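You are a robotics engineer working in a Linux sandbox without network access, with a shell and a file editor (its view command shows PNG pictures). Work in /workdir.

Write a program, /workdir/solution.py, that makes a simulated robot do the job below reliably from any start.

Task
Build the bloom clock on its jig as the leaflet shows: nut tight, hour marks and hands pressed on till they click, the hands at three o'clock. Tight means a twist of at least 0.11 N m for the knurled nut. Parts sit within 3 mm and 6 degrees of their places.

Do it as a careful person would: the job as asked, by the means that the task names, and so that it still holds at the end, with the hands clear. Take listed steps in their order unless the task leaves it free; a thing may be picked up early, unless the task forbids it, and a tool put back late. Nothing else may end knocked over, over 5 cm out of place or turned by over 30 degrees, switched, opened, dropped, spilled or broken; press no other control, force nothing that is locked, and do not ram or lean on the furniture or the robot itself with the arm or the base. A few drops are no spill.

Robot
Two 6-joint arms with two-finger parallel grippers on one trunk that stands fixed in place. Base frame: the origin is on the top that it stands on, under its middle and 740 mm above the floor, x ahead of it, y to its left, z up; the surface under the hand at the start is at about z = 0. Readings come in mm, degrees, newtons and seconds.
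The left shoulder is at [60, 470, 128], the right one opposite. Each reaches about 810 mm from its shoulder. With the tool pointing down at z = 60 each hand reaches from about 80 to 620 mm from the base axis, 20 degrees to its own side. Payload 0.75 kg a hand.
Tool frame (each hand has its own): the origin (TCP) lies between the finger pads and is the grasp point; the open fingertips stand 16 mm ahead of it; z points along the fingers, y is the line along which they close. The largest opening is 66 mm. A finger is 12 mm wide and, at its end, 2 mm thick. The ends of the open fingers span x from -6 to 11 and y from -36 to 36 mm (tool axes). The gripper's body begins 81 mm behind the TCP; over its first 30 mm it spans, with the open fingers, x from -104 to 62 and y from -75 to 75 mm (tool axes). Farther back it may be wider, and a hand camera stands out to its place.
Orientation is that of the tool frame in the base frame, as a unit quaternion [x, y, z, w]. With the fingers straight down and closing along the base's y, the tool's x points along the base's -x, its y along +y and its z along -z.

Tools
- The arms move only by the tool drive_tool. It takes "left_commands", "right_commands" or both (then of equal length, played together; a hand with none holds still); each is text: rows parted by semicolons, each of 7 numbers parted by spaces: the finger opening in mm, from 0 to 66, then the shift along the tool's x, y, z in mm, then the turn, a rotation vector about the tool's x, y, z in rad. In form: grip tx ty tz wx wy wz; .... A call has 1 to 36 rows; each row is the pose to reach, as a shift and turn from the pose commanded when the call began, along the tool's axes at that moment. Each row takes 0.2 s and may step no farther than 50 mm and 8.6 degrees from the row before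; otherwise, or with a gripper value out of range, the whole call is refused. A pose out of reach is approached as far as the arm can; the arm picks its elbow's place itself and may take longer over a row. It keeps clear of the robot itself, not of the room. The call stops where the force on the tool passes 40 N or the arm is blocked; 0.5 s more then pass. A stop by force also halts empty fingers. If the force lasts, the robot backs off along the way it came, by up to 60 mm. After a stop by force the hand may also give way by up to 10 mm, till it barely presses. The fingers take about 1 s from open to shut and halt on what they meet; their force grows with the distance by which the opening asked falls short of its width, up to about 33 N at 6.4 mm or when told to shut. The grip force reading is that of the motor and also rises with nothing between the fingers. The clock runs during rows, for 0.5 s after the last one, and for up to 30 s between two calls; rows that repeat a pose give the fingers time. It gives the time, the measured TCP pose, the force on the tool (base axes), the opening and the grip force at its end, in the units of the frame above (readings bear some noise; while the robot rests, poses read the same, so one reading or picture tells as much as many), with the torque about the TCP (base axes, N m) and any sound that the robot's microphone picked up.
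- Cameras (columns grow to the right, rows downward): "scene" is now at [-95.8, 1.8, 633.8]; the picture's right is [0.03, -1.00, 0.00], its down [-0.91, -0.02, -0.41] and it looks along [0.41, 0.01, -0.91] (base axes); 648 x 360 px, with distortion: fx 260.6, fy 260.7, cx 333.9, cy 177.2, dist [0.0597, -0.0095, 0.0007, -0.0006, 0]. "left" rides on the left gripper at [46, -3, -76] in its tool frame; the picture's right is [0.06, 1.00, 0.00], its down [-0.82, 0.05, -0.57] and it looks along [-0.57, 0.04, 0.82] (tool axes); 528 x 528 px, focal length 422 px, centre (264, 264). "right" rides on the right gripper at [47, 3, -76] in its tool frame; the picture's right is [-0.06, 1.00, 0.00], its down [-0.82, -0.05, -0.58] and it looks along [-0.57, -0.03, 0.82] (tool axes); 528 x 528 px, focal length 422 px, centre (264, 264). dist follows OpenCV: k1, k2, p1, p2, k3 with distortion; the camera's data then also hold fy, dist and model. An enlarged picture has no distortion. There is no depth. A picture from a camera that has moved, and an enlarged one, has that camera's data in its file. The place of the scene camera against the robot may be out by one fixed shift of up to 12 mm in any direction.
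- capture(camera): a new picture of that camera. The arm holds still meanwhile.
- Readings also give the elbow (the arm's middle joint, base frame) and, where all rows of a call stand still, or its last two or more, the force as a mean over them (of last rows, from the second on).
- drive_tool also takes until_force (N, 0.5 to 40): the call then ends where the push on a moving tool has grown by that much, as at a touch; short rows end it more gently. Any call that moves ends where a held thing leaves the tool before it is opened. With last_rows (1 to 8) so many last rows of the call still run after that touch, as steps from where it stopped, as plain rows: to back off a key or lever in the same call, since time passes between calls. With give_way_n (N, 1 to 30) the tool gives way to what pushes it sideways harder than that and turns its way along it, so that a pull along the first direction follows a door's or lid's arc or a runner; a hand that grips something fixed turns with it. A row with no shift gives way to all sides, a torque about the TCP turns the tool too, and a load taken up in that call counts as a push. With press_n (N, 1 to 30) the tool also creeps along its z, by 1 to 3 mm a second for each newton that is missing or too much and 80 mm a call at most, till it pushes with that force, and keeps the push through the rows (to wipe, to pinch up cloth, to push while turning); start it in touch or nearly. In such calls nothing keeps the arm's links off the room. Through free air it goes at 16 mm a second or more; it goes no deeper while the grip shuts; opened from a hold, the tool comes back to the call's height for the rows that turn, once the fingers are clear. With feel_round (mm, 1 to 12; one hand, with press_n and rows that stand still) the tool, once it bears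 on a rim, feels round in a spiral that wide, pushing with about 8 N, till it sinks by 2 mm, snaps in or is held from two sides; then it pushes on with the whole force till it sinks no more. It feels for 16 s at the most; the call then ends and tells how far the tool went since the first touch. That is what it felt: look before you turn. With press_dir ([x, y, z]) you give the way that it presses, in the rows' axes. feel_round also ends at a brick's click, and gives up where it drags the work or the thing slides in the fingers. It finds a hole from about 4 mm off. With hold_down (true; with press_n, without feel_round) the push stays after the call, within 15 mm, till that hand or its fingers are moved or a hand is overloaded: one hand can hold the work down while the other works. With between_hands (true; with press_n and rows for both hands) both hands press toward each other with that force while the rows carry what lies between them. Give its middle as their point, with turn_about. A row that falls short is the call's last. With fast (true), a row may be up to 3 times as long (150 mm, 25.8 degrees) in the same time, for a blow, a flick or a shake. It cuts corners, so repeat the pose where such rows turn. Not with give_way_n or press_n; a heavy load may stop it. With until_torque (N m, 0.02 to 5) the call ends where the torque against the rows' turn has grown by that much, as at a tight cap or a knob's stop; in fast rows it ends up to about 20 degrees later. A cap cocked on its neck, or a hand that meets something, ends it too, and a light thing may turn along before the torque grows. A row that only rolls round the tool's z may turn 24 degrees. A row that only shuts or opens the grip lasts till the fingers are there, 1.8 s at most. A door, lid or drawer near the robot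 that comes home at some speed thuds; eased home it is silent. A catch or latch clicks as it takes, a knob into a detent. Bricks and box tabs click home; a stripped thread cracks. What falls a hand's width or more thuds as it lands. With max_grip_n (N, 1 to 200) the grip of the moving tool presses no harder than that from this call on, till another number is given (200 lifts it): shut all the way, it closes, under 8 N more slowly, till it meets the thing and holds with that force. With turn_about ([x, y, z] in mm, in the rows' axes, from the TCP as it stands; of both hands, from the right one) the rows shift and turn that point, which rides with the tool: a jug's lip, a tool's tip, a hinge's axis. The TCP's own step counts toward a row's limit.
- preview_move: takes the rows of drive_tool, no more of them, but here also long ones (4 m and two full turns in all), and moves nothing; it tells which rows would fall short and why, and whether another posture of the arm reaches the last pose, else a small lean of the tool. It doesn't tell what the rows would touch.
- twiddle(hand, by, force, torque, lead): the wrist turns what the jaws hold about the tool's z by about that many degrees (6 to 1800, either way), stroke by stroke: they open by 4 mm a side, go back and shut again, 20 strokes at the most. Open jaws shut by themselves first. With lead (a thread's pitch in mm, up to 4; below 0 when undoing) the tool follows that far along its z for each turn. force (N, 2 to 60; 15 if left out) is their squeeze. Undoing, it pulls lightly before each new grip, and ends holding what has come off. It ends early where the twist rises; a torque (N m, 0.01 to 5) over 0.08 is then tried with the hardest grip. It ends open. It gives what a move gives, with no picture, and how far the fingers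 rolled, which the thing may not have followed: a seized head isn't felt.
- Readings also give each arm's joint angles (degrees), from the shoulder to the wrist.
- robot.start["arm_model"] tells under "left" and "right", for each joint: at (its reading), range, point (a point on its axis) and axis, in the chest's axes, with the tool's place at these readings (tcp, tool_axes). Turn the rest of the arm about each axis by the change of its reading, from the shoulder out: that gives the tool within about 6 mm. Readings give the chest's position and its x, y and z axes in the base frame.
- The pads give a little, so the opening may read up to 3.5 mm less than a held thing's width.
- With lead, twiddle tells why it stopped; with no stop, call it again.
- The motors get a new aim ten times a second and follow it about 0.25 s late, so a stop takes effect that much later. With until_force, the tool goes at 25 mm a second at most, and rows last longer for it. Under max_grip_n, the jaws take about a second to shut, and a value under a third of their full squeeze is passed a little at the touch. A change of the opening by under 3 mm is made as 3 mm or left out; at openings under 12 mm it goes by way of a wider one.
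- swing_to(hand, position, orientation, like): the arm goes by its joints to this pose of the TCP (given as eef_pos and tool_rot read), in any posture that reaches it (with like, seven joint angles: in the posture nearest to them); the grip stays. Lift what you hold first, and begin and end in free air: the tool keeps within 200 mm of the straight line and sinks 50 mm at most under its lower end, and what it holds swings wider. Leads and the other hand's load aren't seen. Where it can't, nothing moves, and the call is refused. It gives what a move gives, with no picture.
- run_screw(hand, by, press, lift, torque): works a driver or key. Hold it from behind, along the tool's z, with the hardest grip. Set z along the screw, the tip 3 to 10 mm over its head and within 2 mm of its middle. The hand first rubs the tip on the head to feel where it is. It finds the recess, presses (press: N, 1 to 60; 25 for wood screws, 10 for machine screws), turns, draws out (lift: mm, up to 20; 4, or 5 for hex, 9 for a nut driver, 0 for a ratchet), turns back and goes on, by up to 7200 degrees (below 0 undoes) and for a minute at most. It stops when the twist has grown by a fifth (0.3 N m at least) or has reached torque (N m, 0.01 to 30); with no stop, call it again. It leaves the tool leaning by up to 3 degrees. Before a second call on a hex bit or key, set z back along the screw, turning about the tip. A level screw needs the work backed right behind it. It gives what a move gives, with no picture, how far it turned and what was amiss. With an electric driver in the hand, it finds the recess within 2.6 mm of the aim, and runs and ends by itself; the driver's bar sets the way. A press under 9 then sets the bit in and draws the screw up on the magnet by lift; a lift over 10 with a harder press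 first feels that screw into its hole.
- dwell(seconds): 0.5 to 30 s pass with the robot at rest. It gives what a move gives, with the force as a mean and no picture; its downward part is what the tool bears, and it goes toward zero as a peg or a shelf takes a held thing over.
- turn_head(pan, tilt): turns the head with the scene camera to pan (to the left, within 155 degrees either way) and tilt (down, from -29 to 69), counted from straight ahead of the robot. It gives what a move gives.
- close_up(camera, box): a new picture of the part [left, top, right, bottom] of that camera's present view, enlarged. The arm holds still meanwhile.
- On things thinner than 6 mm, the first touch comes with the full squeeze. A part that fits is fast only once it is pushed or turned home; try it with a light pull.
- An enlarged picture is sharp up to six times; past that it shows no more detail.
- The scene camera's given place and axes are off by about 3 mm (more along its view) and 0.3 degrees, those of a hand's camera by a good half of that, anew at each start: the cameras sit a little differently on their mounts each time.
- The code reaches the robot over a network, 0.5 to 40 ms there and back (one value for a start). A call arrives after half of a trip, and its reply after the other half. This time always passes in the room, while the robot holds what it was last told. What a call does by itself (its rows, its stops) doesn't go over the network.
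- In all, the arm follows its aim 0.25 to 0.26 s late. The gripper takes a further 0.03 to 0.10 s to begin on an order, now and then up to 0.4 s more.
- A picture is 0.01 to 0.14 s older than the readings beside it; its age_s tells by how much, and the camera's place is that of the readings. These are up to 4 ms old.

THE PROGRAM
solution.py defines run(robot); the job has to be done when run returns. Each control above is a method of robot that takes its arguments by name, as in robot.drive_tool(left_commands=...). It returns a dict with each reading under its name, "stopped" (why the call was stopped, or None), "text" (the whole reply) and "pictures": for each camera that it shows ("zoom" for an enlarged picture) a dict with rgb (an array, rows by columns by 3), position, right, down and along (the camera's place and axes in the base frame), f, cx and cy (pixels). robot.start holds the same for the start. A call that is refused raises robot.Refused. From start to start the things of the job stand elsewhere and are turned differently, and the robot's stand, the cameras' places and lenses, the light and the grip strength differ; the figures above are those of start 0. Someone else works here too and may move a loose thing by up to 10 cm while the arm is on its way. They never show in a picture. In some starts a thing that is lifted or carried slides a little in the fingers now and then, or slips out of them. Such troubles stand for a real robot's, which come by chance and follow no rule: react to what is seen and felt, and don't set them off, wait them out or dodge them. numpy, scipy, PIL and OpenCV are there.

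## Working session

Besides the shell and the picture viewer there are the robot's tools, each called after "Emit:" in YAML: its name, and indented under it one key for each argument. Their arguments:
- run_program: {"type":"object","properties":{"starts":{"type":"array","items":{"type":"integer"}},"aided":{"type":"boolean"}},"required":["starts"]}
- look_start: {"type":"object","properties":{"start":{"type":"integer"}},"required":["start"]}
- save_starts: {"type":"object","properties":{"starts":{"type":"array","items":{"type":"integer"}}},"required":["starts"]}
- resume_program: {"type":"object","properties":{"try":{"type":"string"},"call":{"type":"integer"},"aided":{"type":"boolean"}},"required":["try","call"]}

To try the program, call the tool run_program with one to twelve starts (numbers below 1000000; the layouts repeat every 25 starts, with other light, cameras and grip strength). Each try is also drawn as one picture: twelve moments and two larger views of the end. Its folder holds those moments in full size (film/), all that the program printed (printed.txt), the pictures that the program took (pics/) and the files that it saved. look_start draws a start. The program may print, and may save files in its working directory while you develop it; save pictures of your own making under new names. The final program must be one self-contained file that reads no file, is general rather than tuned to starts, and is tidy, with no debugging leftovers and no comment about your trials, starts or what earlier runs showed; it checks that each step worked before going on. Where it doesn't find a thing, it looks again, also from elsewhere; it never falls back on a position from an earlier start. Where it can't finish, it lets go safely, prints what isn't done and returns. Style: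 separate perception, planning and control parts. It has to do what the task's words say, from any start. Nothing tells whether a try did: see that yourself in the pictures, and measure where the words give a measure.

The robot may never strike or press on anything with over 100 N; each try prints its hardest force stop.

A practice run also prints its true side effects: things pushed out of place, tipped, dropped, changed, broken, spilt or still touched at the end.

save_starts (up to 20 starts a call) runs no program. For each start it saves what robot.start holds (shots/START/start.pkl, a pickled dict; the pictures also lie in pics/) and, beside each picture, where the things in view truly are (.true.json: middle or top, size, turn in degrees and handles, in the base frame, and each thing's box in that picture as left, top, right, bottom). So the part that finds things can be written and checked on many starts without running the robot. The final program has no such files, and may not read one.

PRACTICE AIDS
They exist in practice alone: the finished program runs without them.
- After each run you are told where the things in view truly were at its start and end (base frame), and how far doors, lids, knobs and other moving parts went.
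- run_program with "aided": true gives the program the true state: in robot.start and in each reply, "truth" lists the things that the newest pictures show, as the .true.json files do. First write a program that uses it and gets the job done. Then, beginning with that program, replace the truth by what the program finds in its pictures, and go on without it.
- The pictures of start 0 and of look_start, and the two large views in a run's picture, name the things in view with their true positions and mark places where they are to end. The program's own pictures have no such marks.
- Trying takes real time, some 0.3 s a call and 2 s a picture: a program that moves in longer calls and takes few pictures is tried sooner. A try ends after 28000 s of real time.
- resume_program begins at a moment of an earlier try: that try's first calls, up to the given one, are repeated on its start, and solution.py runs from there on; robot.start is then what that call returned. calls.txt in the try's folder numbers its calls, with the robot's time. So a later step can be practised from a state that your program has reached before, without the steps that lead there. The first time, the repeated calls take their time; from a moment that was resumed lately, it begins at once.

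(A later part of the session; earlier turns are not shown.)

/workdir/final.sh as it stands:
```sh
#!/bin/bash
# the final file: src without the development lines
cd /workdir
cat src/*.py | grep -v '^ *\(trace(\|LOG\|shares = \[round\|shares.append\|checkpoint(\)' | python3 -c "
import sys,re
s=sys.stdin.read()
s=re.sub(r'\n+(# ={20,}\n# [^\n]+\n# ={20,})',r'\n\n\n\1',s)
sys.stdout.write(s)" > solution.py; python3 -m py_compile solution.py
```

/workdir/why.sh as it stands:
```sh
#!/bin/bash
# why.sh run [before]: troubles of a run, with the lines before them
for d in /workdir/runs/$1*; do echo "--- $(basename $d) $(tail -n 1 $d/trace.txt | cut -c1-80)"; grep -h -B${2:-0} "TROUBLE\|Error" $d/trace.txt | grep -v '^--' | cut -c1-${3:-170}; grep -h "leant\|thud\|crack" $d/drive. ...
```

Emit:
run_program:
  starts: [132,107,135,138]

```text
start 132: the program ran to its end; ended at 1227 s after 1001 calls; force stops 0; side effects: none; picture: runs/069_start132/film.png
truly, at the start (base frame, mm): clock movement middle [488.0, -173.0, 25.0], turned -78.0 degrees; rubber washer middle [403.0, -407.0, 23.0], turned -90.0 degrees; painted clock face middle [346.0, 81.0, 48.0], turned -92.0 degrees; knurled nut middle [175.0, -279.0, 5.0], turned -37.0 degrees; large hour mark middle [506.0, -285.0, 7.0], turned -97.0 degrees; small hour mark middle [367.0, -261.0, 14.0], turned -90.0 degrees; small hour mark middle [295.0, -239.0, 7.0], turned 34.0 degrees; large hour mark middle [272.0, -196.0, 7.0], turned 148.0 degrees; small hour mark middle [318.0, -275.0, 7.0], turned -171.0 degrees; small hour mark middle [200.0, -427.0, 7.0], turned -81.0 degrees; large hour mark middle [468.0, -320.0, 8.0], turned 40.0 degrees; small hour mark middle [336.0, -213.0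, 7.0], turned 109.0 degrees; small hour mark middle [403.0, -297.0, 14.0], turned -90.0 degrees; large hour mark middle [495.0, -359.0, 7.0], turned -16.0 degrees; small hour mark middle [251.0, -284.0, 7.0], turned 45.0 degrees; small hour mark middle [403.0, -369.0, 14.0], turned -90.0 degrees
truly, at the end (base frame, mm): painted clock face middle [358.0, -110.0, 62.0], turned -90.0 degrees; knurled nut middle [357.0, -111.0, 69.0], turned -54.0 degrees; large hour mark middle [432.0, -110.0, 67.0], turned -67.0 degrees; small hour mark middle [422.0, -147.0, 67.0], turned -75.0 degrees; small hour mark middle [321.0, -174.0, 67.0], turned 34.0 degrees; large hour mark middle [284.0, -110.0, 67.0], turned 162.0 degrees; small hour mark middle [321.0, -46.0, 67.0], turned -140.0 degrees; small hour mark middle [422.0, -73.0, 67.0], turned -173.0 degrees; large hour mark middle [358.0, -36.0, 67.0], turned 106.0 degrees; small hour mark middle [395.0, -174.0, 67.0], turned -100.0 degrees; small hour mark middle [294.0, -147.0, 67.0], turned -61.0 degrees; large hour mark middle [358.0, -184.0, 67.0], turned 14.0 degrees; small hour mark middle [395.0, -46.0, 67.0], turned 120.0 degrees; small hour mark middle [294.0, -73.0, 67.0], turned -45.0 degrees; hour hand middle [357.0, -131.0, 79.0], turned -91.0 degrees; minute hand middle [387.0, -111.0, 87.0], turned -91.0 degrees
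done

start 107: the program ran to its end; ended at 1325 s after 1111 calls; force stops 0; side effects: none; picture: runs/069_start107/film.png
truly, at the start (base frame, mm): clock movement middle [488.0, -173.0, 25.0], turned -78.0 degrees; rubber washer middle [403.0, -407.0, 23.0], turned -90.0 degrees; painted clock face middle [346.0, 81.0, 48.0], turned -92.0 degrees; knurled nut middle [175.0, -279.0, 5.0], turned -37.0 degrees; large hour mark middle [506.0, -285.0, 7.0], turned -97.0 degrees; small hour mark middle [367.0, -261.0, 14.0], turned -90.0 degrees; large hour mark middle [272.0, -196.0, 7.0], turned 148.0 degrees; small hour mark middle [318.0, -275.0, 7.0], turned -171.0 degrees; small hour mark middle [200.0, -427.0, 7.0], turned -81.0 degrees; small hour mark middle [403.0, -297.0, 14.0], turned -90.0 degrees; large hour mark middle [495.0, -359.0, 7.0], turned -16.0 degrees; small hour mark middle [251.0, -284.0, 7.0], turned 45.0 degrees; small hour mark middle [403.0, -369.0, 14.0], turned -90.0 degrees; hour hand middle [79.0, -330.0, 4.0], turned 116.0 degrees; minute hand middle [193.0, -504.0, 4.0], turned 155.0 degrees; oak frame strip middle [358.0, 465.0, 11.0], turned 0.0 degrees
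truly, at the end (base frame, mm): painted clock face middle [357.0, -111.0, 62.0], turned -90.0 degrees; knurled nut middle [357.0, -111.0, 69.0], turned -57.0 degrees; large hour mark middle [283.0, -111.0, 67.0], turned -52.0 degrees; small hour mark middle [394.0, -175.0, 67.0], turned -75.0 degrees; small hour mark middle [293.0, -148.0, 67.0], turned 49.0 degrees; large hour mark middle [431.0, -111.0, 67.0], turned 165.0 degrees; small hour mark middle [421.0, -74.0, 67.0], turned 144.0 degrees; small hour mark middle [320.0, -47.0, 67.0], turned -142.0 degrees; large hour mark middle [357.0, -37.0, 67.0], turned 107.0 degrees; small hour mark middle [394.0, -47.0, 67.0], turned 93.0 degrees; small hour mark middle [293.0, -74.0, 67.0], turned -61.0 degrees; large hour mark middle [357.0, -185.0, 67.0], turned 14.0 degrees; small hour mark middle [320.0, -175.0, 67.0], turned 39.0 degrees; small hour mark middle [421.0, -148.0, 67.0], turned -61.0 degrees; hour hand middle [357.0, -131.0, 79.0], turned -90.0 degrees; minute hand middle [387.0, -111.0, 87.0], turned -91.0 degrees
done

start 135: the program ran to its end; ended at 1271 s after 1062 calls; force stops 0; side effects: none; picture: runs/069_start135/film.png
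truly, at the start (base frame, mm): clock movement middle [177.0, -248.0, 25.0], turned -34.0 degrees; rubber washer middle [403.0, -407.0, 23.0], turned -90.0 degrees; painted clock face middle [298.0, 102.0, 48.0], turned -93.0 degrees; knurled nut middle [264.0, -261.0, 5.0], turned -115.0 degrees; large hour mark middle [514.0, -82.0, 7.0], turned -7.0 degrees; small hour mark middle [312.0, -261.0, 7.0], turned 135.0 degrees; small hour mark middle [367.0, -297.0, 14.0], turned -90.0 degrees; large hour mark middle [524.0, -205.0, 7.0], turned -98.0 degrees; small hour mark middle [367.0, -333.0, 14.0], turned -90.0 degrees; small hour mark middle [367.0, -369.0, 14.0], turned -90.0 degrees; large hour mark middle [529.0, -284.0, 7.0], turned -140.0 degrees; large hour mark middle [439.0, -369.0, 14.0], turned -90.0 degrees; small hour mark middle [403.0, -333.0, 14.0], turned -90.0 degrees; hour hand middle [235.0, -350.0, 4.0], turned 81.0 degrees; minute hand middle [244.0, -422.0, 4.0], turned 120.0 degrees; oak frame strip middle [358.0, 465.0, 11.0], turned 0.0 degrees
truly, at the end (base frame, mm): painted clock face middle [359.0, -110.0, 62.0], turned -91.0 degrees; knurled nut middle [358.0, -109.0, 69.0], turned -122.0 degrees; large hour mark middle [433.0, -111.0, 67.0], turned -9.0 degrees; small hour mark middle [423.0, -148.0, 67.0], turned 133.0 degrees; small hour mark middle [321.0, -174.0, 67.0], turned -77.0 degrees; large hour mark middle [360.0, -36.0, 67.0], turned -69.0 degrees; small hour mark middle [395.0, -174.0, 67.0], turned -78.0 degrees; small hour mark middle [294.0, -146.0, 67.0], turned -47.0 degrees; large hour mark middle [285.0, -109.0, 67.0], turned -97.0 degrees; small hour mark middle [396.0, -46.0, 67.0], turned -132.0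 degrees; small hour mark middle [423.0, -74.0, 67.0], turned 130.0 degrees; large hour mark middle [358.0, -184.0, 67.0], turned -61.0 degrees; small hour mark middle [295.0, -72.0, 67.0], turned -48.0 degrees; small hour mark middle [322.0, -46.0, 67.0], turned 19.0 degrees; hour hand middle [358.0, -129.0, 79.0], turned -91.0 degrees; minute hand middle [388.0, -110.0, 87.0], turned -91.0 degrees
done

start 138: the program ran to its end; ended at 1311 s after 1084 calls; force stops 0; side effects: none; picture: runs/069_start138/film.png
truly, at the start (base frame, mm): clock movement middle [135.0, -83.0, 25.0], turned -109.0 degrees; rubber washer middle [377.0, -395.0, 23.0], turned -101.0 degrees; painted clock face middle [371.0, 111.0, 48.0], turned -67.0 degrees; knurled nut middle [260.0, -186.0, 5.0], turned -86.0 degrees; large hour mark middle [398.0, -152.0, 8.0], turned -24.0 degrees; small hour mark middle [370.0, -245.0, 14.0], turned -101.0 degrees; small hour mark middle [363.0, -280.0, 14.0], turned -101.0 degrees; large hour mark middle [518.0, -133.0, 7.0], turned 21.0 degrees; small hour mark middle [356.0, -315.0, 14.0], turned -101.0 degrees; small hour mark middle [349.0, -351.0, 14.0], turned -101.0 degrees; large hour mark middle [532.0, -195.0, 7.0], turned -24.0 degrees; large hour mark middle [420.0, -365.0, 14.0], turned -101.0 degrees; small hour mark middle [384.0, -358.0, 14.0], turned -101.0 degrees; hour hand middle [219.0, -278.0, 4.0], turned 101.0 degrees; minute hand middle [216.0, -466.0, 4.0], turned 155.0 degrees; oak frame strip middle [362.0, 463.0, 11.0], turned -179.0 degrees
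truly, at the end (base frame, mm): painted clock face middle [357.0, -59.0, 62.0], turned -91.0 degrees; knurled nut middle [358.0, -60.0, 69.0], turned -97.0 degrees; large hour mark middle [358.0, 15.0, 67.0], turned 92.0 degrees; small hour mark middle [421.0, -97.0, 67.0], turned -58.0 degrees; small hour mark middle [294.0, -21.0, 67.0], turned -28.0 degrees; large hour mark middle [431.0, -61.0, 67.0], turned 35.0 degrees; small hour mark middle [422.0, -23.0, 67.0], turned -148.0 degrees; small hour mark middle [321.0, 5.0, 67.0], turned -14.0 degrees; large hour mark middle [356.0, -133.0, 67.0], turned -9.0 degrees; small hour mark middle [395.0, 4.0, 67.0], turned 145.0 degrees; small hour mark middle [292.0, -95.0, 67.0], turned 63.0 degrees; large hour mark middle [283.0, -58.0, 67.0], turned -58.0 degrees; small hour mark middle [393.0, -124.0, 67.0], turned -164.0 degrees; small hour mark middle [319.0, -123.0, 67.0], turned -61.0 degrees; hour hand middle [358.0, -80.0, 79.0], turned -91.0 degrees; minute hand middle [387.0, -60.0, 87.0], turned -91.0 degrees
done
```

```bash
cd /workdir; ./why.sh 069 1; for d in runs/069*; do echo $d; grep -h "looks" $d/trace.txt | sed 's/.*kind=//' | tr '\n' ';'; echo; grep -h "shaft" $d/trace.txt | cut -c1-200; done
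```

```text
--- 069_start107 == checkpoint looking the clock over call 1111 t=1324.7
--- 069_start132 == checkpoint looking the clock over call 1001 t=1226.7
--- 069_start135 == checkpoint looking the clock over call 1062 t=1270.8
--- 069_start138 == checkpoint looking the clock over call 1084 t=1310.9
runs/069_start107
washer n=1.0;nut n=3.0;large mark n=1.0;large mark n=2.0;large mark n=1.0;large mark n=3.0;small mark n=1.0;small mark n=2.0;small mark n=1.0;small mark n=3.0;small mark n=1.0;small mark n=2.0;small mark n=1.0;small mark n=3.0;hour hand n=1.0;minute hand n=1.0;
 19 t=200 shaft movement [ 356.97 -111.3    40.  ] tilt 0.0 [1.0, 1.0, 1.0] d=[ 0.17 -0.03  0.  ] [0. 0. 0.] share=0.96
 30 t=227 shaft movement [ 356.76 -110.99   40.  ] tilt 0.0 [(0.96, 'wa', 0)] d=[-0.21  0.31  0.  ] [0. 0. 0.] share=0.91
 48 t=305 shaft movement [ 357.28 -111.3    40.  ] tilt 0.0 [0.97, 0.97, 0.97] d=[ 0.31 -0.    0.  ] [0. 0. 0.] share=0.94
291 t=1253 shaft movement [ 356.88 -110.98   40.  ] tilt 0.0 [0.89, 0.89, 0.89] d=[-0.21  0.15  0.  ] [0. 0. 0.] share=0.96
307 t=1296 shaft movement [ 356.79 -111.07   40.  ] tilt 0.0 [0.96, 0.96, 0.96] d=[-0.09 -0.09  0.  ] [0. 0. 0.] share=0.86
runs/069_start132
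washer n=1.0;nut n=3.0;large mark n=1.0;large mark n=2.0;large mark n=1.0;large mark n=3.0;small mark n=1.0;small mark n=2.0;small mark n=1.0;small mark n=3.0;small mark n=1.0;small mark n=2.0;small mark n=1.0;small mark n=3.0;hour hand n=2.0;minute hand n=1.0;
 20 t=193 shaft movement [ 356.36 -110.43   40.  ] tilt 0.0 [1.0, 1.0, 1.0] d=[0.21 0.1  0.  ] [0. 0. 0.] share=0.99
 32 t=230 shaft movement [ 356.16 -110.4    40.  ] tilt 0.0 [(0.96, 'wa', 0)] d=[-0.2   0.03  0.  ] [0. 0. 0.] share=0.9
 55 t=315 shaft movement [ 356.67 -110.54   40.  ] tilt 0.0 [0.95, 0.95, 0.95] d=[ 0.3  -0.11  0.  ] [0. 0. 0.] share=0.99
282 t=1145 shaft movement [ 357.59 -109.7    40.  ] tilt 0.0 [0.95, 0.95, 0.95] d=[0. 0. 0.] [0. 0. 0.] share=0.0
284 t=1146 shaft movement [ 356.43 -110.34   40.  ] tilt 0.0 [0.95, 0.95, 0.95] d=[-1.16 -0.64  0.  ] [0. 0. 0.] share=1.0
300 t=1205 shaft movement [ 356.35 -110.44   40.  ] tilt 0.0 [0.96, 0.96, 0.96] d=[-0.08 -0.09  0.  ] [0. 0. 0.] share=0.91
runs/069_start135
washer n=1.0;nut n=3.0;large mark n=1.0;large mark n=2.0;large mark n=1.0;large mark n=3.0;small mark n=1.0;small mark n=2.0;small mark n=1.0;small mark n=3.0;small mark n=1.0;small mark n=2.0;small mark n=1.0;small mark n=3.0;hour hand n=1.0;minute hand n=1.0;
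 19 t=210 shaft movement [ 364.85 -108.36   40.  ] tilt 0.0 [1.0, 1.0, 1.0] d=[ 0.27 -0.23  0.  ] [0. 0. 0.] share=0.98
 30 t=240 shaft movement [ 364.57 -107.95   40.  ] tilt 0.0 [(0.99, 'wa', 0)] d=[-0.28  0.42  0.  ] [0. 0. 0.] share=0.94
 48 t=318 shaft movement [ 365.61 -107.81   40.  ] tilt 0.0 [0.98, 0.98, 0.98] d=[0.76 0.56 0.  ] [0. 0. 0.] share=0.97
269 t=1180 shaft movement [ 365.22 -107.63   40.  ] tilt 0.0 [0.96, 0.96, 0.96] d=[-0.27  0.81  0.  ] [0. 0. 0.] share=0.98
287 t=1240 shaft movement [ 365.61 -107.23   40.  ] tilt 0.0 [0.96, 0.96, 0.96] d=[0.39 0.4  0.  ] [0. 0. 0.] share=0.97
runs/069_start138
washer n=1.0;nut n=3.0;large mark n=1.0;large mark n=2.0;large mark n=1.0;large mark n=3.0;small mark n=1.0;small mark n=2.0;small mark n=1.0;small mark n=3.0;small mark n=1.0;small mark n=2.0;small mark n=1.0;small mark n=3.0;hour hand n=1.0;minute hand n=1.0;
 19 t=203 shaft movement [355.38 -62.82  40.  ] tilt 0.0 [1.0, 1.0, 1.0] d=[0.31 0.32 0.  ] [0. 0. 0.] share=0.95
 30 t=231 shaft movement [354.98 -62.59  40.  ] tilt 0.0 [(0.96, 'wa', 0)] d=[-0.4   0.23  0.  ] [0. 0. 0.] share=0.85
 47 t=310 shaft movement [355.05 -63.17  40.  ] tilt 0.0 [1.0, 1.0, 1.0] d=[-0.33 -0.34  0.  ] [0. 0. 0.] share=0.94
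275 t=1232 shaft movement [355.69 -62.2   40.  ] tilt 0.0 [0.95, 0.95, 0.95] d=[ 0.88 -0.21  0.  ] [0. 0. 0.] share=0.95
291 t=1282 shaft movement [355.89 -62.09  40.  ] tilt 0.0 [0.99, 0.99, 0.99] d=[0.19 0.11 0.  ] [0. 0. 0.] share=0.97
```

```bash
cd /workdir; ./final.sh; python3 tmp/lint.py; cp solution.py tmp/final_070.py; rm -rf tmp/src_070; cp -r src tmp/src_070; diff tmp/final_068.py solution.py; grep -n "trace\|checkpoint\|LOG\|open(" solution.py
```

```text
unused top ['run']
unused attrs set()
finger_outline unused ['frame']  
move unused [] UNDEFINED ['SQUEEZE']
long []
blank3 []
[]
2333a2334,2345
>     def look_past(self, point, radius, locate):
>         """Locates something round a point beyond the held part; where it does not show, the hand looks from either side."""
>         arm, start = self.arm, self.arm.tool
>         for aside in (15, -15):
>             with suppress(Trouble):
>                 return locate(self.close_view(point, radius))
>             joints = posture(arm.base, shifted(start, 5 * UP + aside * unit(start[:3, 1] * [1, 1, 0])))
>             if joints is not None and clearance(self.bench.solids(), arm.base, joints, arm.opening, self.held, 5) > 3:
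>                 self.travel(joints)
>                 self.measure_held()
>         return locate(self.close_view(point, radius))
> 
2826c2838,2839
<         self.movement = locate_shaft(self.hand.close_view(apply(self.movement, 38 * UP), 20), self.movement, SEAT_HEIGHT[kind])
---
>         locate = partial(locate_shaft, movement=self.movement, lowest=SEAT_HEIGHT[kind])
>         self.movement = self.hand.look_past(apply(self.movement, 38 * UP), 20, locate)
2949c2962
<             hole = locate_hole(self.hand.close_view(apply(face, HOUR_HOLES[hour]), 14), face, hour)
---
>             hole = self.hand.look_past(apply(face, HOUR_HOLES[hour]), 14, partial(locate_hole, face=face, hour=hour))
```

Emit:
run_program:
  starts: [142,143,145,146,147,148,149,150,151,152,153,157]

```text
start 142: the program ran to its end; ended at 1264 s after 1035 calls; force stops 0; side effects: none; picture: runs/070_start142/film.png
truly, at the start (base frame, mm): clock movement middle [431.0, 17.0, 25.0], turned 81.0 degrees; rubber washer middle [353.0, -357.0, 23.0], turned -90.0 degrees; painted clock face middle [210.0, 151.0, 48.0], turned -62.0 degrees; knurled nut middle [207.0, -170.0, 5.0], turned 68.0 degrees; large hour mark middle [482.0, -80.0, 7.0], turned -9.0 degrees; large hour mark middle [389.0, -247.0, 14.0], turned -90.0 degrees; large hour mark middle [472.0, -305.0, 7.0], turned -132.0 degrees; small hour mark middle [447.0, -237.0, 7.0], turned -121.0 degrees; large hour mark middle [474.0, -379.0, 7.0], turned -180.0 degrees; small hour mark middle [353.0, -283.0, 14.0], turned -90.0 degrees; small hour mark middle [441.0, -342.0, 7.0], turned 151.0 degrees; hour hand middle [114.0, -302.0, 4.0], turned -86.0 degrees; minute hand middle [228.0, -416.0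, 4.0], turned -41.0 degrees; oak frame strip middle [312.0, 463.0, 11.0], turned -179.0 degrees; oak frame strip middle [308.0, 515.0, 11.0], turned 0.0 degrees; oak frame strip middle [308.0, 411.0, 11.0], turned -1.0 degrees
truly, at the end (base frame, mm): painted clock face middle [308.0, -59.0, 62.0], turned -88.0 degrees; knurled nut middle [308.0, -60.0, 69.0], turned 65.0 degrees; large hour mark middle [306.0, 15.0, 67.0], turned 7.0 degrees; small hour mark middle [343.0, 6.0, 67.0], turned -83.0 degrees; small hour mark middle [371.0, -20.0, 67.0], turned -140.0 degrees; large hour mark middle [234.0, -61.0, 67.0], turned -59.0 degrees; small hour mark middle [243.0, -24.0, 67.0], turned -172.0 degrees; small hour mark middle [273.0, -124.0, 67.0], turned -59.0 degrees; large hour mark middle [310.0, -133.0, 67.0], turned -130.0 degrees; small hour mark middle [269.0, 4.0, 67.0], turned -34.0 degrees; small hour mark middle [373.0, -94.0, 67.0], turned -104.0 degrees; large hour mark middle [382.0, -57.0, 67.0], turned 48.0 degrees; small hour mark middle [245.0, -98.0, 67.0], turned -58.0 degrees; small hour mark middle [347.0, -122.0, 67.0], turned -177.0 degrees; hour hand middle [308.0, -80.0, 79.0], turned -89.0 degrees; minute hand middle [338.0, -60.0, 87.0], turned -90.0 degrees
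large mark 3: the large mark is no longer where it was
The clock is built.

start 143: the program ran to its end; ended at 1196 s after 970 calls; force stops 0; side effects: none; picture: runs/070_start143/film.png
truly, at the start (base frame, mm): clock movement middle [232.0, -170.0, 25.0], turned 135.0 degrees; rubber washer middle [403.0, -357.0, 23.0], turned -90.0 degrees; painted clock face middle [272.0, 141.0, 48.0], turned -95.0 degrees; knurled nut middle [121.0, -159.0, 5.0], turned 19.0 degrees; large hour mark middle [460.0, -139.0, 7.0], turned -33.0 degrees; small hour mark middle [332.0, -161.0, 7.0], turned 130.0 degrees; small hour mark middle [315.0, -218.0, 7.0], turned 24.0 degrees; large hour mark middle [502.0, -227.0, 7.0], turned 27.0 degrees; small hour mark middle [228.0, -240.0, 7.0], turned 66.0 degrees; small hour mark middle [258.0, -330.0, 7.0], turned 94.0 degrees; large hour mark middle [439.0, -283.0, 14.0], turned -90.0 degrees; small hour mark middle [411.0, -168.0, 7.0], turned 22.0 degrees; small hour mark middle [439.0, -249.0, 14.0], turned -30.0 degrees; large hour mark middle [573.0, -236.0, 7.0], turned -101.0 degrees; small hour mark middle [403.0, -283.0, 14.0], turned -90.0 degrees; small hour mark middle [403.0, -319.0, 14.0], turned -90.0 degrees
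truly, at the end (base frame, mm): painted clock face middle [357.0, -61.0, 62.0], turned -91.0 degrees; knurled nut middle [358.0, -61.0, 69.0], turned -9.0 degrees; large hour mark middle [358.0, 13.0, 67.0], turned -94.0 degrees; small hour mark middle [422.0, -25.0, 67.0], turned 114.0 degrees; small hour mark middle [294.0, -23.0, 67.0], turned 42.0 degrees; large hour mark middle [356.0, -135.0, 67.0], turned 11.0 degrees; small hour mark middle [321.0, 4.0, 67.0], turned 140.0 degrees; small hour mark middle [421.0, -99.0, 67.0], turned 32.0 degrees; large hour mark middle [283.0, -60.0, 67.0], turned -60.0 degrees; small hour mark middle [395.0, 3.0, 67.0], turned -10.0 degrees; small hour mark middle [393.0, -126.0, 67.0], turned -62.0 degrees; large hour mark middle [431.0, -62.0, 67.0], turned -176.0 degrees; small hour mark middle [292.0, -97.0, 67.0], turned -61.0 degrees; small hour mark middle [319.0, -124.0, 67.0], turned -61.0 degrees; hour hand middle [357.0, -81.0, 79.0], turned -91.0 degrees; minute hand middle [387.0, -61.0, 87.0], turned -91.0 degrees
The clock is built.

start 145: the program ran to its end; ended at 1163 s after 1006 calls; force stops 0; side effects: none; picture: runs/070_start145/film.png
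truly, at the start (base frame, mm): clock movement middle [160.0, -237.0, 25.0], turned -79.0 degrees; rubber washer middle [403.0, -357.0, 23.0], turned -90.0 degrees; painted clock face middle [311.0, 179.0, 48.0], turned -93.0 degrees; knurled nut middle [206.0, -152.0, 5.0], turned -165.0 degrees; large hour mark middle [480.0, -101.0, 7.0], turned 16.0 degrees; small hour mark middle [294.0, -201.0, 7.0], turned 175.0 degrees; small hour mark middle [367.0, -247.0, 14.0], turned -90.0 degrees; large hour mark middle [439.0, -247.0, 14.0], turned -90.0 degrees; small hour mark middle [367.0, -283.0, 14.0], turned -90.0 degrees; small hour mark middle [367.0, -319.0, 14.0], turned -90.0 degrees; large hour mark middle [546.0, -295.0, 7.0], turned 48.0 degrees; small hour mark middle [468.0, -157.0, 7.0], turned -30.0 degrees; large hour mark middle [500.0, -309.0, 7.0], turned 19.0 degrees; small hour mark middle [403.0, -283.0, 14.0], turned -90.0 degrees; small hour mark middle [472.0, -326.0, 6.0], turned -97.0 degrees; hour hand middle [179.0, -328.0, 4.0], turned -21.0 degrees
truly, at the end (base frame, mm): clock movement middle [358.0, -60.0, 65.0], turned -90.0 degrees; painted clock face middle [357.0, -60.0, 62.0], turned -89.0 degrees; knurled nut middle [358.0, -60.0, 69.0], turned 177.0 degrees; large hour mark middle [358.0, -134.0, 67.0], turned 77.0 degrees; small hour mark middle [293.0, -24.0, 67.0], turned -126.0 degrees; small hour mark middle [395.0, -124.0, 67.0], turned -75.0 degrees; large hour mark middle [283.0, -61.0, 67.0], turned -60.0 degrees; small hour mark middle [422.0, -97.0, 67.0], turned -120.0 degrees; small hour mark middle [321.0, -125.0, 67.0], turned -60.0 degrees; large hour mark middle [431.0, -59.0, 67.0], turned 48.0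 degrees; small hour mark middle [421.0, -23.0, 67.0], turned -45.0 degrees; small hour mark middle [319.0, 3.0, 67.0], turned 177.0 degrees; large hour mark middle [356.0, 14.0, 67.0], turned 19.0 degrees; small hour mark middle [293.0, -98.0, 67.0], turned -60.0 degrees; small hour mark middle [393.0, 4.0, 67.0], turned -68.0 degrees; hour hand middle [358.0, -80.0, 79.0], turned -90.0 degrees
The clock is built.

start 146: the program ran to its end; ended at 1350 s after 1061 calls; force stops 0; side effects: none; picture: runs/070_start146/film.png
truly, at the start (base frame, mm): clock movement middle [120.0, -124.0, 25.0], turned 122.0 degrees; rubber washer middle [353.0, -357.0, 23.0], turned -90.0 degrees; painted clock face middle [292.0, 134.0, 48.0], turned -90.0 degrees; knurled nut middle [122.0, -241.0, 5.0], turned 144.0 degrees; large hour mark middle [417.0, -198.0, 8.0], turned -1.0 degrees; small hour mark middle [317.0, -211.0, 14.0], turned -90.0 degrees; small hour mark middle [277.0, -280.0, 7.0], turned 43.0 degrees; large hour mark middle [261.0, -216.0, 7.0], turned 20.0 degrees; small hour mark middle [238.0, -369.0, 7.0], turned -99.0 degrees; small hour mark middle [317.0, -319.0, 14.0], turned -90.0 degrees; large hour mark middle [417.0, -144.0, 7.0], turned 117.0 degrees; small hour mark middle [324.0, -161.0, 7.0], turned -128.0 degrees; small hour mark middle [353.0, -247.0, 14.0], turned -90.0 degrees; large hour mark middle [389.0, -319.0, 14.0], turned -90.0 degrees; small hour mark middle [318.0, -283.0, 14.0], turned -137.0 degrees; small hour mark middle [461.0, -190.0, 7.0], turned 100.0 degrees
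truly, at the end (base frame, mm): painted clock face middle [308.0, -61.0, 62.0], turned -90.0 degrees; knurled nut middle [307.0, -61.0, 69.0], turned 131.0 degrees; large hour mark middle [308.0, 13.0, 67.0], turned 76.0 degrees; small hour mark middle [244.0, -98.0, 67.0], turned -76.0 degrees; small hour mark middle [372.0, -98.0, 67.0], turned 73.0 degrees; large hour mark middle [234.0, -61.0, 67.0], turned 30.0 degrees; small hour mark middle [271.0, 3.0, 67.0], turned -69.0 degrees; small hour mark middle [244.0, -24.0, 67.0], turned -60.0 degrees; large hour mark middle [382.0, -61.0, 67.0], turned 177.0 degrees; small hour mark middle [372.0, -24.0, 67.0], turned 68.0 degrees; small hour mark middle [271.0, -125.0, 67.0], turned -61.0 degrees; large hour mark middle [308.0, -135.0, 67.0], turned -60.0 degrees; small hour mark middle [345.0, -125.0, 67.0], turned -123.0 degrees; small hour mark middle [345.0, 3.0, 67.0], turned 159.0 degrees; hour hand middle [307.0, -81.0, 79.0], turned -90.0 degrees; minute hand middle [337.0, -61.0, 87.0], turned -90.0 degrees
movement: the movement does not go into its place
nut: an arm was stopped: stopped in row 5 (right hand): the held thing left the tool; the commanded pose is now the measured one
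The clock is built.

start 147: the program ran to its end; ended at 1152 s after 986 calls; force stops 0; side effects: none; picture: runs/070_start147/film.png
truly, at the start (base frame, mm): clock movement middle [127.0, -196.0, 25.0], turned -140.0 degrees; rubber washer middle [335.0, -376.0, 23.0], turned -90.0 degrees; painted clock face middle [390.0, 168.0, 48.0], turned -97.0 degrees; knurled nut middle [206.0, -165.0, 5.0], turned 142.0 degrees; large hour mark middle [416.0, -174.0, 7.0], turned -36.0 degrees; small hour mark middle [298.0, -230.0, 14.0], turned -90.0 degrees; small hour mark middle [298.0, -266.0, 14.0], turned -90.0 degrees; large hour mark middle [496.0, -122.0, 7.0], turned -117.0 degrees; small hour mark middle [298.0, -302.0, 14.0], turned -90.0 degrees; small hour mark middle [298.0, -338.0, 14.0], turned -90.0 degrees; large hour mark middle [370.0, -302.0, 14.0], turned -90.0 degrees; small hour mark middle [440.0, -79.0, 7.0], turned 54.0 degrees; small hour mark middle [402.0, -117.0, 7.0], turned 143.0 degrees; large hour mark middle [547.0, -312.0, 7.0], turned -14.0 degrees; small hour mark middle [506.0, -215.0, 7.0], turned -93.0 degrees; small hour mark middle [471.0, -251.0, 7.0], turned -72.0 degrees
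truly, at the end (base frame, mm): painted clock face middle [309.0, -60.0, 62.0], turned -89.0 degrees; knurled nut middle [308.0, -60.0, 69.0], turned 134.0 degrees; large hour mark middle [235.0, -61.0, 67.0], turned -20.0 degrees; small hour mark middle [246.0, -98.0, 67.0], turned -74.0 degrees; small hour mark middle [347.0, -123.0, 67.0], turned -89.0 degrees; large hour mark middle [308.0, 14.0, 67.0], turned -102.0 degrees; small hour mark middle [273.0, -125.0, 67.0], turned -58.0 degrees; small hour mark middle [244.0, -24.0, 67.0], turned -58.0 degrees; large hour mark middle [310.0, -134.0, 67.0], turned -62.0 degrees; small hour mark middle [374.0, -96.0, 67.0], turned 98.0 degrees; small hour mark middle [345.0, 5.0, 67.0], turned 66.0 degrees; large hour mark middle [383.0, -59.0, 67.0], turned -44.0 degrees; small hour mark middle [271.0, 3.0, 67.0], turned -64.0 degrees; small hour mark middle [372.0, -22.0, 67.0], turned -43.0 degrees; hour hand middle [308.0, -80.0, 79.0], turned -90.0 degrees; minute hand middle [338.0, -60.0, 87.0], turned -90.0 degrees
The clock is built.

start 148: the program ran to its end; ended at 1342 s after 1067 calls; force stops 0; side effects: none; picture: runs/070_start148/film.png
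truly, at the start (base frame, mm): clock movement middle [162.0, -142.0, 25.0], turned 5.0 degrees; rubber washer middle [408.0, -421.0, 23.0], turned -95.0 degrees; painted clock face middle [307.0, 114.0, 48.0], turned -99.0 degrees; knurled nut middle [279.0, -262.0, 5.0], turned 157.0 degrees; large hour mark middle [444.0, -215.0, 7.0], turned 172.0 degrees; small hour mark middle [409.0, -219.0, 7.0], turned -94.0 degrees; small hour mark middle [283.0, -214.0, 7.0], turned -117.0 degrees; large hour mark middle [453.0, -314.0, 14.0], turned -95.0 degrees; small hour mark middle [247.0, -335.0, 7.0], turned 100.0 degrees; small hour mark middle [154.0, -302.0, 7.0], turned 71.0 degrees; large hour mark middle [450.0, -350.0, 14.0], turned -95.0 degrees; small hour mark middle [230.0, -125.0, 7.0], turned 33.0 degrees; small hour mark middle [237.0, -245.0, 7.0], turned -93.0 degrees; large hour mark middle [447.0, -386.0, 14.0], turned -95.0 degrees; small hour mark middle [222.0, -206.0, 7.0], turned 17.0 degrees; small hour mark middle [411.0, -383.0, 14.0], turned -95.0 degrees
truly, at the end (base frame, mm): painted clock face middle [357.0, -111.0, 62.0], turned -91.0 degrees; knurled nut middle [358.0, -110.0, 69.0], turned 143.0 degrees; large hour mark middle [358.0, -37.0, 67.0], turned -100.0 degrees; small hour mark middle [321.0, -46.0, 67.0], turned -139.0 degrees; small hour mark middle [320.0, -174.0, 67.0], turned -119.0 degrees; large hour mark middle [357.0, -185.0, 67.0], turned -81.0 degrees; small hour mark middle [394.0, -175.0, 67.0], turned 118.0 degrees; small hour mark middle [395.0, -47.0, 67.0], turned 159.0 degrees; large hour mark middle [431.0, -111.0, 67.0], turned -52.0 degrees; small hour mark middle [422.0, -74.0, 67.0], turned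 49.0 degrees; small hour mark middle [421.0, -148.0, 67.0], turned -98.0 degrees; large hour mark middle [283.0, -110.0, 67.0], turned -66.0 degrees; small hour mark middle [293.0, -147.0, 67.0], turned 17.0 degrees; small hour mark middle [294.0, -73.0, 67.0], turned -50.0 degrees; hour hand middle [357.0, -130.0, 79.0], turned -91.0 degrees; minute hand middle [387.0, -111.0, 87.0], turned -91.0 degrees
The clock is built.

start 149: the program ran to its end; ended at 1181 s after 993 calls; force stops 0; side effects: none; picture: runs/070_start149/film.png
truly, at the start (base frame, mm): clock movement middle [256.0, -379.0, 25.0], turned 157.0 degrees; rubber washer middle [403.0, -407.0, 23.0], turned -90.0 degrees; painted clock face middle [425.0, 76.0, 48.0], turned -109.0 degrees; knurled nut middle [251.0, -262.0, 5.0], turned -180.0 degrees; large hour mark middle [496.0, -266.0, 7.0], turned -151.0 degrees; small hour mark middle [264.0, -190.0, 7.0], turned -93.0 degrees; small hour mark middle [216.0, -162.0, 7.0], turned -103.0 degrees; large hour mark middle [502.0, -210.0, 7.0], turned -11.0 degrees; small hour mark middle [367.0, -333.0, 14.0], turned -90.0 degrees; small hour mark middle [367.0, -369.0, 14.0], turned -90.0 degrees; large hour mark middle [541.0, -224.0, 7.0], turned -171.0 degrees; small hour mark middle [385.0, -212.0, 6.0], turned 6.0 degrees; small hour mark middle [479.0, -58.0, 7.0], turned 6.0 degrees; large hour mark middle [439.0, -369.0, 14.0], turned -90.0 degrees; small hour mark middle [403.0, -333.0, 14.0], turned -90.0 degrees; small hour mark middle [211.0, -313.0, 7.0], turned -98.0 degrees
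truly, at the end (base frame, mm): painted clock face middle [357.0, -111.0, 62.0], turned -91.0 degrees; knurled nut middle [357.0, -111.0, 69.0], turned 167.0 degrees; large hour mark middle [358.0, -37.0, 67.0], turned -126.0 degrees; small hour mark middle [394.0, -176.0, 67.0], turned -97.0 degrees; small hour mark middle [294.0, -74.0, 67.0], turned -105.0 degrees; large hour mark middle [283.0, -111.0, 67.0], turned 18.0 degrees; small hour mark middle [293.0, -148.0, 67.0], turned -61.0 degrees; small hour mark middle [321.0, -47.0, 67.0], turned -31.0 degrees; large hour mark middle [431.0, -112.0, 67.0], turned -157.0 degrees; small hour mark middle [395.0, -48.0, 67.0], turned -5.0 degrees; small hour mark middle [422.0, -75.0, 67.0], turned 20.0 degrees; large hour mark middle [357.0, -185.0, 67.0], turned -60.0 degrees; small hour mark middle [421.0, -149.0, 67.0], turned -61.0 degrees; small hour mark middle [320.0, -175.0, 67.0], turned -99.0 degrees; hour hand middle [357.0, -131.0, 79.0], turned -91.0 degrees; minute hand middle [387.0, -111.0, 87.0], turned -90.0 degrees
The clock is built.

start 150: the program ran to its end; ended at 1267 s after 1056 calls; force stops 0; side effects: none; picture: runs/070_start150/film.png
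truly, at the start (base frame, mm): clock movement middle [197.0, -165.0, 25.0], turned 7.0 degrees; rubber washer middle [353.0, -357.0, 23.0], turned -90.0 degrees; painted clock face middle [250.0, 177.0, 48.0], turned -124.0 degrees; knurled nut middle [252.0, -284.0, 5.0], turned -14.0 degrees; large hour mark middle [427.0, -141.0, 7.0], turned -92.0 degrees; small hour mark middle [310.0, -161.0, 7.0], turned 172.0 degrees; small hour mark middle [233.0, -239.0, 7.0], turned -153.0 degrees; large hour mark middle [454.0, -228.0, 7.0], turned -1.0 degrees; small hour mark middle [317.0, -283.0, 14.0], turned -90.0 degrees; small hour mark middle [269.0, -338.0, 7.0], turned -66.0 degrees; large hour mark middle [494.0, -352.0, 7.0], turned 22.0 degrees; small hour mark middle [272.0, -184.0, 7.0], turned 124.0 degrees; small hour mark middle [353.0, -247.0, 14.0], turned -90.0 degrees; large hour mark middle [389.0, -319.0, 14.0], turned -90.0 degrees; small hour mark middle [353.0, -283.0, 14.0], turned -90.0 degrees; small hour mark middle [466.0, -282.0, 7.0], turned -144.0 degrees
truly, at the end (base frame, mm): painted clock face middle [308.0, -61.0, 62.0], turned -90.0 degrees; knurled nut middle [308.0, -61.0, 69.0], turned -12.0 degrees; large hour mark middle [307.0, 13.0, 67.0], turned -107.0 degrees; small hour mark middle [344.0, 3.0, 67.0], turned 22.0 degrees; small hour mark middle [372.0, -98.0, 67.0], turned -153.0 degrees; large hour mark middle [382.0, -61.0, 67.0], turned 14.0 degrees; small hour mark middle [244.0, -99.0, 67.0], turned -60.0 degrees; small hour mark middle [371.0, -24.0, 67.0], turned -110.0 degrees; large hour mark middle [234.0, -62.0, 67.0], turned 112.0 degrees; small hour mark middle [270.0, 3.0, 67.0], turned 76.0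 degrees; small hour mark middle [271.0, -125.0, 67.0], turned -73.0 degrees; large hour mark middle [308.0, -135.0, 67.0], turned -59.0 degrees; small hour mark middle [345.0, -125.0, 67.0], turned -75.0 degrees; small hour mark middle [243.0, -25.0, 67.0], turned -114.0 degrees; hour hand middle [308.0, -81.0, 79.0], turned -90.0 degrees; minute hand middle [337.0, -61.0, 87.0], turned -91.0 degrees
minute hand: the minute hand is no longer where it was
The clock is built.

start 151: the program ran to its end; ended at 1183 s after 955 calls; force stops 0; side effects: none; picture: runs/070_start151/film.png
truly, at the start (base frame, mm): clock movement middle [36.0, -197.0, 25.0], turned -160.0 degrees; rubber washer middle [353.0, -357.0, 23.0], turned -90.0 degrees; painted clock face middle [205.0, 142.0, 48.0], turned -56.0 degrees; knurled nut middle [173.0, -243.0, 5.0], turned 27.0 degrees; large hour mark middle [447.0, -119.0, 7.0], turned -62.0 degrees; small hour mark middle [262.0, -184.0, 7.0], turned -146.0 degrees; small hour mark middle [317.0, -247.0, 14.0], turned -90.0 degrees; large hour mark middle [445.0, -179.0, 7.0], turned -120.0 degrees; small hour mark middle [317.0, -283.0, 14.0], turned -90.0 degrees; small hour mark middle [317.0, -319.0, 14.0], turned -90.0 degrees; large hour mark middle [460.0, -295.0, 7.0], turned 121.0 degrees; small hour mark middle [455.0, -257.0, 7.0], turned 30.0 degrees; large hour mark middle [562.0, -337.0, 7.0], turned -180.0 degrees; small hour mark middle [353.0, -283.0, 14.0], turned -90.0 degrees; small hour mark middle [463.0, -350.0, 7.0], turned 152.0 degrees; hour hand middle [84.0, -278.0, 4.0], turned -109.0 degrees
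truly, at the end (base frame, mm): painted clock face middle [307.0, -61.0, 62.0], turned -90.0 degrees; knurled nut middle [308.0, -61.0, 69.0], turned 29.0 degrees; large hour mark middle [381.0, -61.0, 67.0], turned -61.0 degrees; small hour mark middle [371.0, -24.0, 67.0], turned 163.0 degrees; small hour mark middle [344.0, -125.0, 67.0], turned -90.0 degrees; large hour mark middle [307.0, 13.0, 67.0], turned -90.0 degrees; small hour mark middle [243.0, -24.0, 67.0], turned -45.0 degrees; small hour mark middle [270.0, -125.0, 67.0], turned -60.0 degrees; large hour mark middle [233.0, -61.0, 67.0], turned 152.0 degrees; small hour mark middle [344.0, 4.0, 67.0], turned -12.0 degrees; small hour mark middle [270.0, 3.0, 67.0], turned 60.0 degrees; large hour mark middle [307.0, -135.0, 67.0], turned -15.0 degrees; small hour mark middle [243.0, -98.0, 67.0], turned -60.0 degrees; small hour mark middle [372.0, -98.0, 67.0], turned -179.0 degrees; hour hand middle [308.0, -81.0, 79.0], turned -90.0 degrees; minute hand middle [337.0, -61.0, 87.0], turned -90.0 degrees
The clock is built.

start 152: the program ran to its end; ended at 1299 s after 1089 calls; force stops 0; side effects: none; picture: runs/070_start152/film.png
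truly, at the start (base frame, mm): clock movement middle [414.0, 36.0, 25.0], turned -70.0 degrees; rubber washer middle [353.0, -357.0, 23.0], turned -90.0 degrees; painted clock face middle [304.0, 209.0, 48.0], turned -69.0 degrees; knurled nut middle [92.0, -225.0, 5.0], turned -154.0 degrees; large hour mark middle [406.0, -166.0, 7.0], turned 31.0 degrees; small hour mark middle [317.0, -247.0, 14.0], turned -90.0 degrees; large hour mark middle [389.0, -247.0, 14.0], turned -90.0 degrees; small hour mark middle [153.0, -310.0, 7.0], turned 129.0 degrees; small hour mark middle [180.0, -375.0, 7.0], turned -74.0 degrees; large hour mark middle [389.0, -283.0, 14.0], turned -90.0 degrees; small hour mark middle [268.0, -261.0, 7.0], turned -171.0 degrees; large hour mark middle [459.0, -382.0, 7.0], turned -31.0 degrees; small hour mark middle [353.0, -283.0, 14.0], turned -90.0 degrees; small hour mark middle [285.0, -294.0, 6.0], turned -92.0 degrees; hour hand middle [173.0, -245.0, 4.0], turned 41.0 degrees; minute hand middle [250.0, -467.0, 4.0], turned 113.0 degrees
truly, at the end (base frame, mm): painted clock face middle [307.0, -61.0, 62.0], turned -91.0 degrees; knurled nut middle [307.0, -61.0, 69.0], turned -178.0 degrees; large hour mark middle [308.0, 13.0, 67.0], turned 45.0 degrees; small hour mark middle [271.0, 4.0, 67.0], turned -25.0 degrees; small hour mark middle [243.0, -97.0, 67.0], turned -79.0 degrees; large hour mark middle [233.0, -60.0, 67.0], turned -49.0 degrees; small hour mark middle [345.0, 3.0, 67.0], turned 50.0 degrees; small hour mark middle [371.0, -98.0, 67.0], turned 29.0 degrees; large hour mark middle [306.0, -135.0, 67.0], turned -75.0 degrees; small hour mark middle [243.0, -23.0, 67.0], turned -97.0 degrees; small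 hour mark middle [372.0, -24.0, 67.0], turned 74.0 degrees; large hour mark middle [381.0, -62.0, 67.0], turned 44.0 degrees; small hour mark middle [270.0, -125.0, 67.0], turned -62.0 degrees; small hour mark middle [344.0, -125.0, 67.0], turned -104.0 degrees; hour hand middle [307.0, -81.0, 79.0], turned -90.0 degrees; minute hand middle [337.0, -61.0, 87.0], turned -91.0 degrees
washer: an arm was stopped: stopped in row 16 (right hand): the held thing left the tool; the commanded pose is now the measured one
washer: an arm was stopped: stopped in row 5 (right hand): the held thing left the tool; the commanded pose is now the measured one
The clock is built.

start 153: the program ran to its end; ended at 1221 s after 1014 calls; force stops 0; side effects: none; picture: runs/070_start153/film.png
truly, at the start (base frame, mm): clock movement middle [188.0, -145.0, 25.0], turned -64.0 degrees; rubber washer middle [403.0, -357.0, 23.0], turned -90.0 degrees; painted clock face middle [311.0, 136.0, 48.0], turned -78.0 degrees; knurled nut middle [170.0, -266.0, 5.0], turned 155.0 degrees; large hour mark middle [484.0, -268.0, 7.0], turned -4.0 degrees; small hour mark middle [466.0, -161.0, 7.0], turned 65.0 degrees; small hour mark middle [367.0, -247.0, 14.0], turned -90.0 degrees; large hour mark middle [439.0, -247.0, 14.0], turned -90.0 degrees; small hour mark middle [242.0, -225.0, 7.0], turned -179.0 degrees; small hour mark middle [289.0, -257.0, 7.0], turned -180.0 degrees; large hour mark middle [485.0, -361.0, 7.0], turned 96.0 degrees; small hour mark middle [471.0, -105.0, 7.0], turned -47.0 degrees; small hour mark middle [403.0, -247.0, 14.0], turned -90.0 degrees; large hour mark middle [439.0, -319.0, 14.0], turned -90.0 degrees; small hour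 mark middle [320.0, -194.0, 7.0], turned 43.0 degrees; small hour mark middle [403.0, -319.0, 14.0], turned -90.0 degrees
truly, at the end (base frame, mm): painted clock face middle [358.0, -60.0, 62.0], turned -91.0 degrees; knurled nut middle [358.0, -60.0, 69.0], turned 159.0 degrees; large hour mark middle [359.0, 14.0, 67.0], turned 71.0 degrees; small hour mark middle [322.0, 5.0, 67.0], turned 78.0 degrees; small hour mark middle [320.0, -123.0, 67.0], turned -62.0 degrees; large hour mark middle [432.0, -61.0, 67.0], turned -31.0 degrees; small hour mark middle [421.0, -98.0, 67.0], turned 104.0 degrees; small hour mark middle [294.0, -22.0, 67.0], turned 133.0 degrees; large hour mark middle [357.0, -134.0, 67.0], turned 125.0 degrees; small hour mark middle [396.0, 4.0, 67.0], turned -118.0 degrees; small hour mark middle [394.0, -124.0, 67.0], turned -76.0 degrees; large hour mark middle [284.0, -59.0, 67.0], turned -47.0 degrees; small hour mark middle [422.0, -24.0, 67.0], turned -13.0 degrees; small hour mark middle [293.0, -96.0, 67.0], turned -62.0 degrees; hour hand middle [358.0, -80.0, 79.0], turned -90.0 degrees; minute hand middle [388.0, -60.0, 87.0], turned -91.0 degrees
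The clock is built.

start 157: the program ran to its end; ended at 1190 s after 963 calls; force stops 0; side effects: none; picture: runs/070_start157/film.png
truly, at the start (base frame, mm): clock movement middle [488.0, -173.0, 25.0], turned -78.0 degrees; rubber washer middle [403.0, -407.0, 23.0], turned -90.0 degrees; painted clock face middle [346.0, 81.0, 48.0], turned -92.0 degrees; knurled nut middle [175.0, -279.0, 5.0], turned -37.0 degrees; large hour mark middle [506.0, -285.0, 7.0], turned -97.0 degrees; small hour mark middle [367.0, -261.0, 14.0], turned -90.0 degrees; small hour mark middle [295.0, -239.0, 7.0], turned 34.0 degrees; large hour mark middle [272.0, -196.0, 7.0], turned 148.0 degrees; small hour mark middle [318.0, -275.0, 7.0], turned -171.0 degrees; small hour mark middle [200.0, -427.0, 7.0], turned -81.0 degrees; large hour mark middle [468.0, -320.0, 8.0], turned 40.0 degrees; small hour mark middle [336.0, -213.0, 7.0], turned 109.0 degrees; small hour mark middle [403.0, -297.0, 14.0], turned -90.0 degrees; large hour mark middle [495.0, -359.0, 7.0], turned -16.0 degrees; small hour mark middle [251.0, -284.0, 7.0], turned 45.0 degrees; small hour mark middle [403.0, -369.0, 14.0], turned -90.0 degrees
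truly, at the end (base frame, mm): painted clock face middle [358.0, -110.0, 62.0], turned -90.0 degrees; knurled nut middle [358.0, -110.0, 69.0], turned -62.0 degrees; large hour mark middle [284.0, -110.0, 67.0], turned -52.0 degrees; small hour mark middle [396.0, -46.0, 67.0], turned -106.0 degrees; small hour mark middle [422.0, -148.0, 67.0], turned 34.0 degrees; large hour mark middle [432.0, -111.0, 67.0], turned 162.0 degrees; small hour mark middle [295.0, -73.0, 67.0], turned -141.0 degrees; small hour mark middle [294.0, -147.0, 67.0], turned -36.0 degrees; large hour mark middle [359.0, -36.0, 67.0], turned 107.0 degrees; small hour mark middle [395.0, -175.0, 67.0], turned -101.0 degrees; small hour mark middle [423.0, -74.0, 67.0], turned -107.0 degrees; large hour mark middle [358.0, -184.0, 67.0], turned 14.0 degrees; small hour mark middle [321.0, -174.0, 67.0], turned 44.0 degrees; small hour mark middle [322.0, -46.0, 67.0], turned -31.0 degrees; hour hand middle [357.0, -130.0, 79.0], turned -90.0 degrees; minute hand middle [387.0, -111.0, 87.0], turned -90.0 degrees
hour hand: the movement's shaft is not to be seen
hour hand: the movement's shaft is not to be seen
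hour hand: the movement's shaft is not to be seen
The clock is built.
```

```bash
cd /workdir; cmp solution.py tmp/final_070.py && echo same; ls runs/070_start145 runs/070_start145/film; ls runs/070_start145/pics | tail -12; tail -25 runs/070_start145/calls.txt | cut -c1-200
```

```text
same
runs/070_start145:
calls.txt
film
film.png
pics
printed.txt
solution.py

runs/070_start145/film:
00_0s.png
01_48s.png
02_124s.png
03_194s.png
04_267s.png
05_414s.png
06_547s.png
07_627s.png
08_718s.png
09_859s.png
10_1056s.png
11_1163s.png
964_zoom.json
964_zoom.png
967_zoom.json
967_zoom.png
985_zoom.json
985_zoom.png
987_zoom.json
987_zoom.png
988_zoom.json
988_zoom.png
998_zoom.json
998_zoom.png
982 1124.1 s drive_tool
983 1125.2 s drive_tool
984 1127.3 s drive_tool
985 1127.3 s close_up
986 1133.5 s drive_tool
987 1133.5 s close_up
988 1133.6 s close_up
989 1135.3 s drive_tool
990 1136.4 s drive_tool
991 1137.5 s drive_tool
992 1138.6 s drive_tool
993 1139.7 s drive_tool
994 1140.8 s drive_tool
995 1142.0 s drive_tool
996 1143.7 s drive_tool
997 1145.2 s drive_tool
998 1145.2 s close_up
999 1147.5 s drive_tool
1000 1149.0 s drive_tool
1001 1151.2 s drive_tool
1002 1155.8 s drive_tool
1003 1155.8 s close_up
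1004 1159.2 s drive_tool
1005 1159.2 s close_up
1006 1162.8 s drive_tool
```

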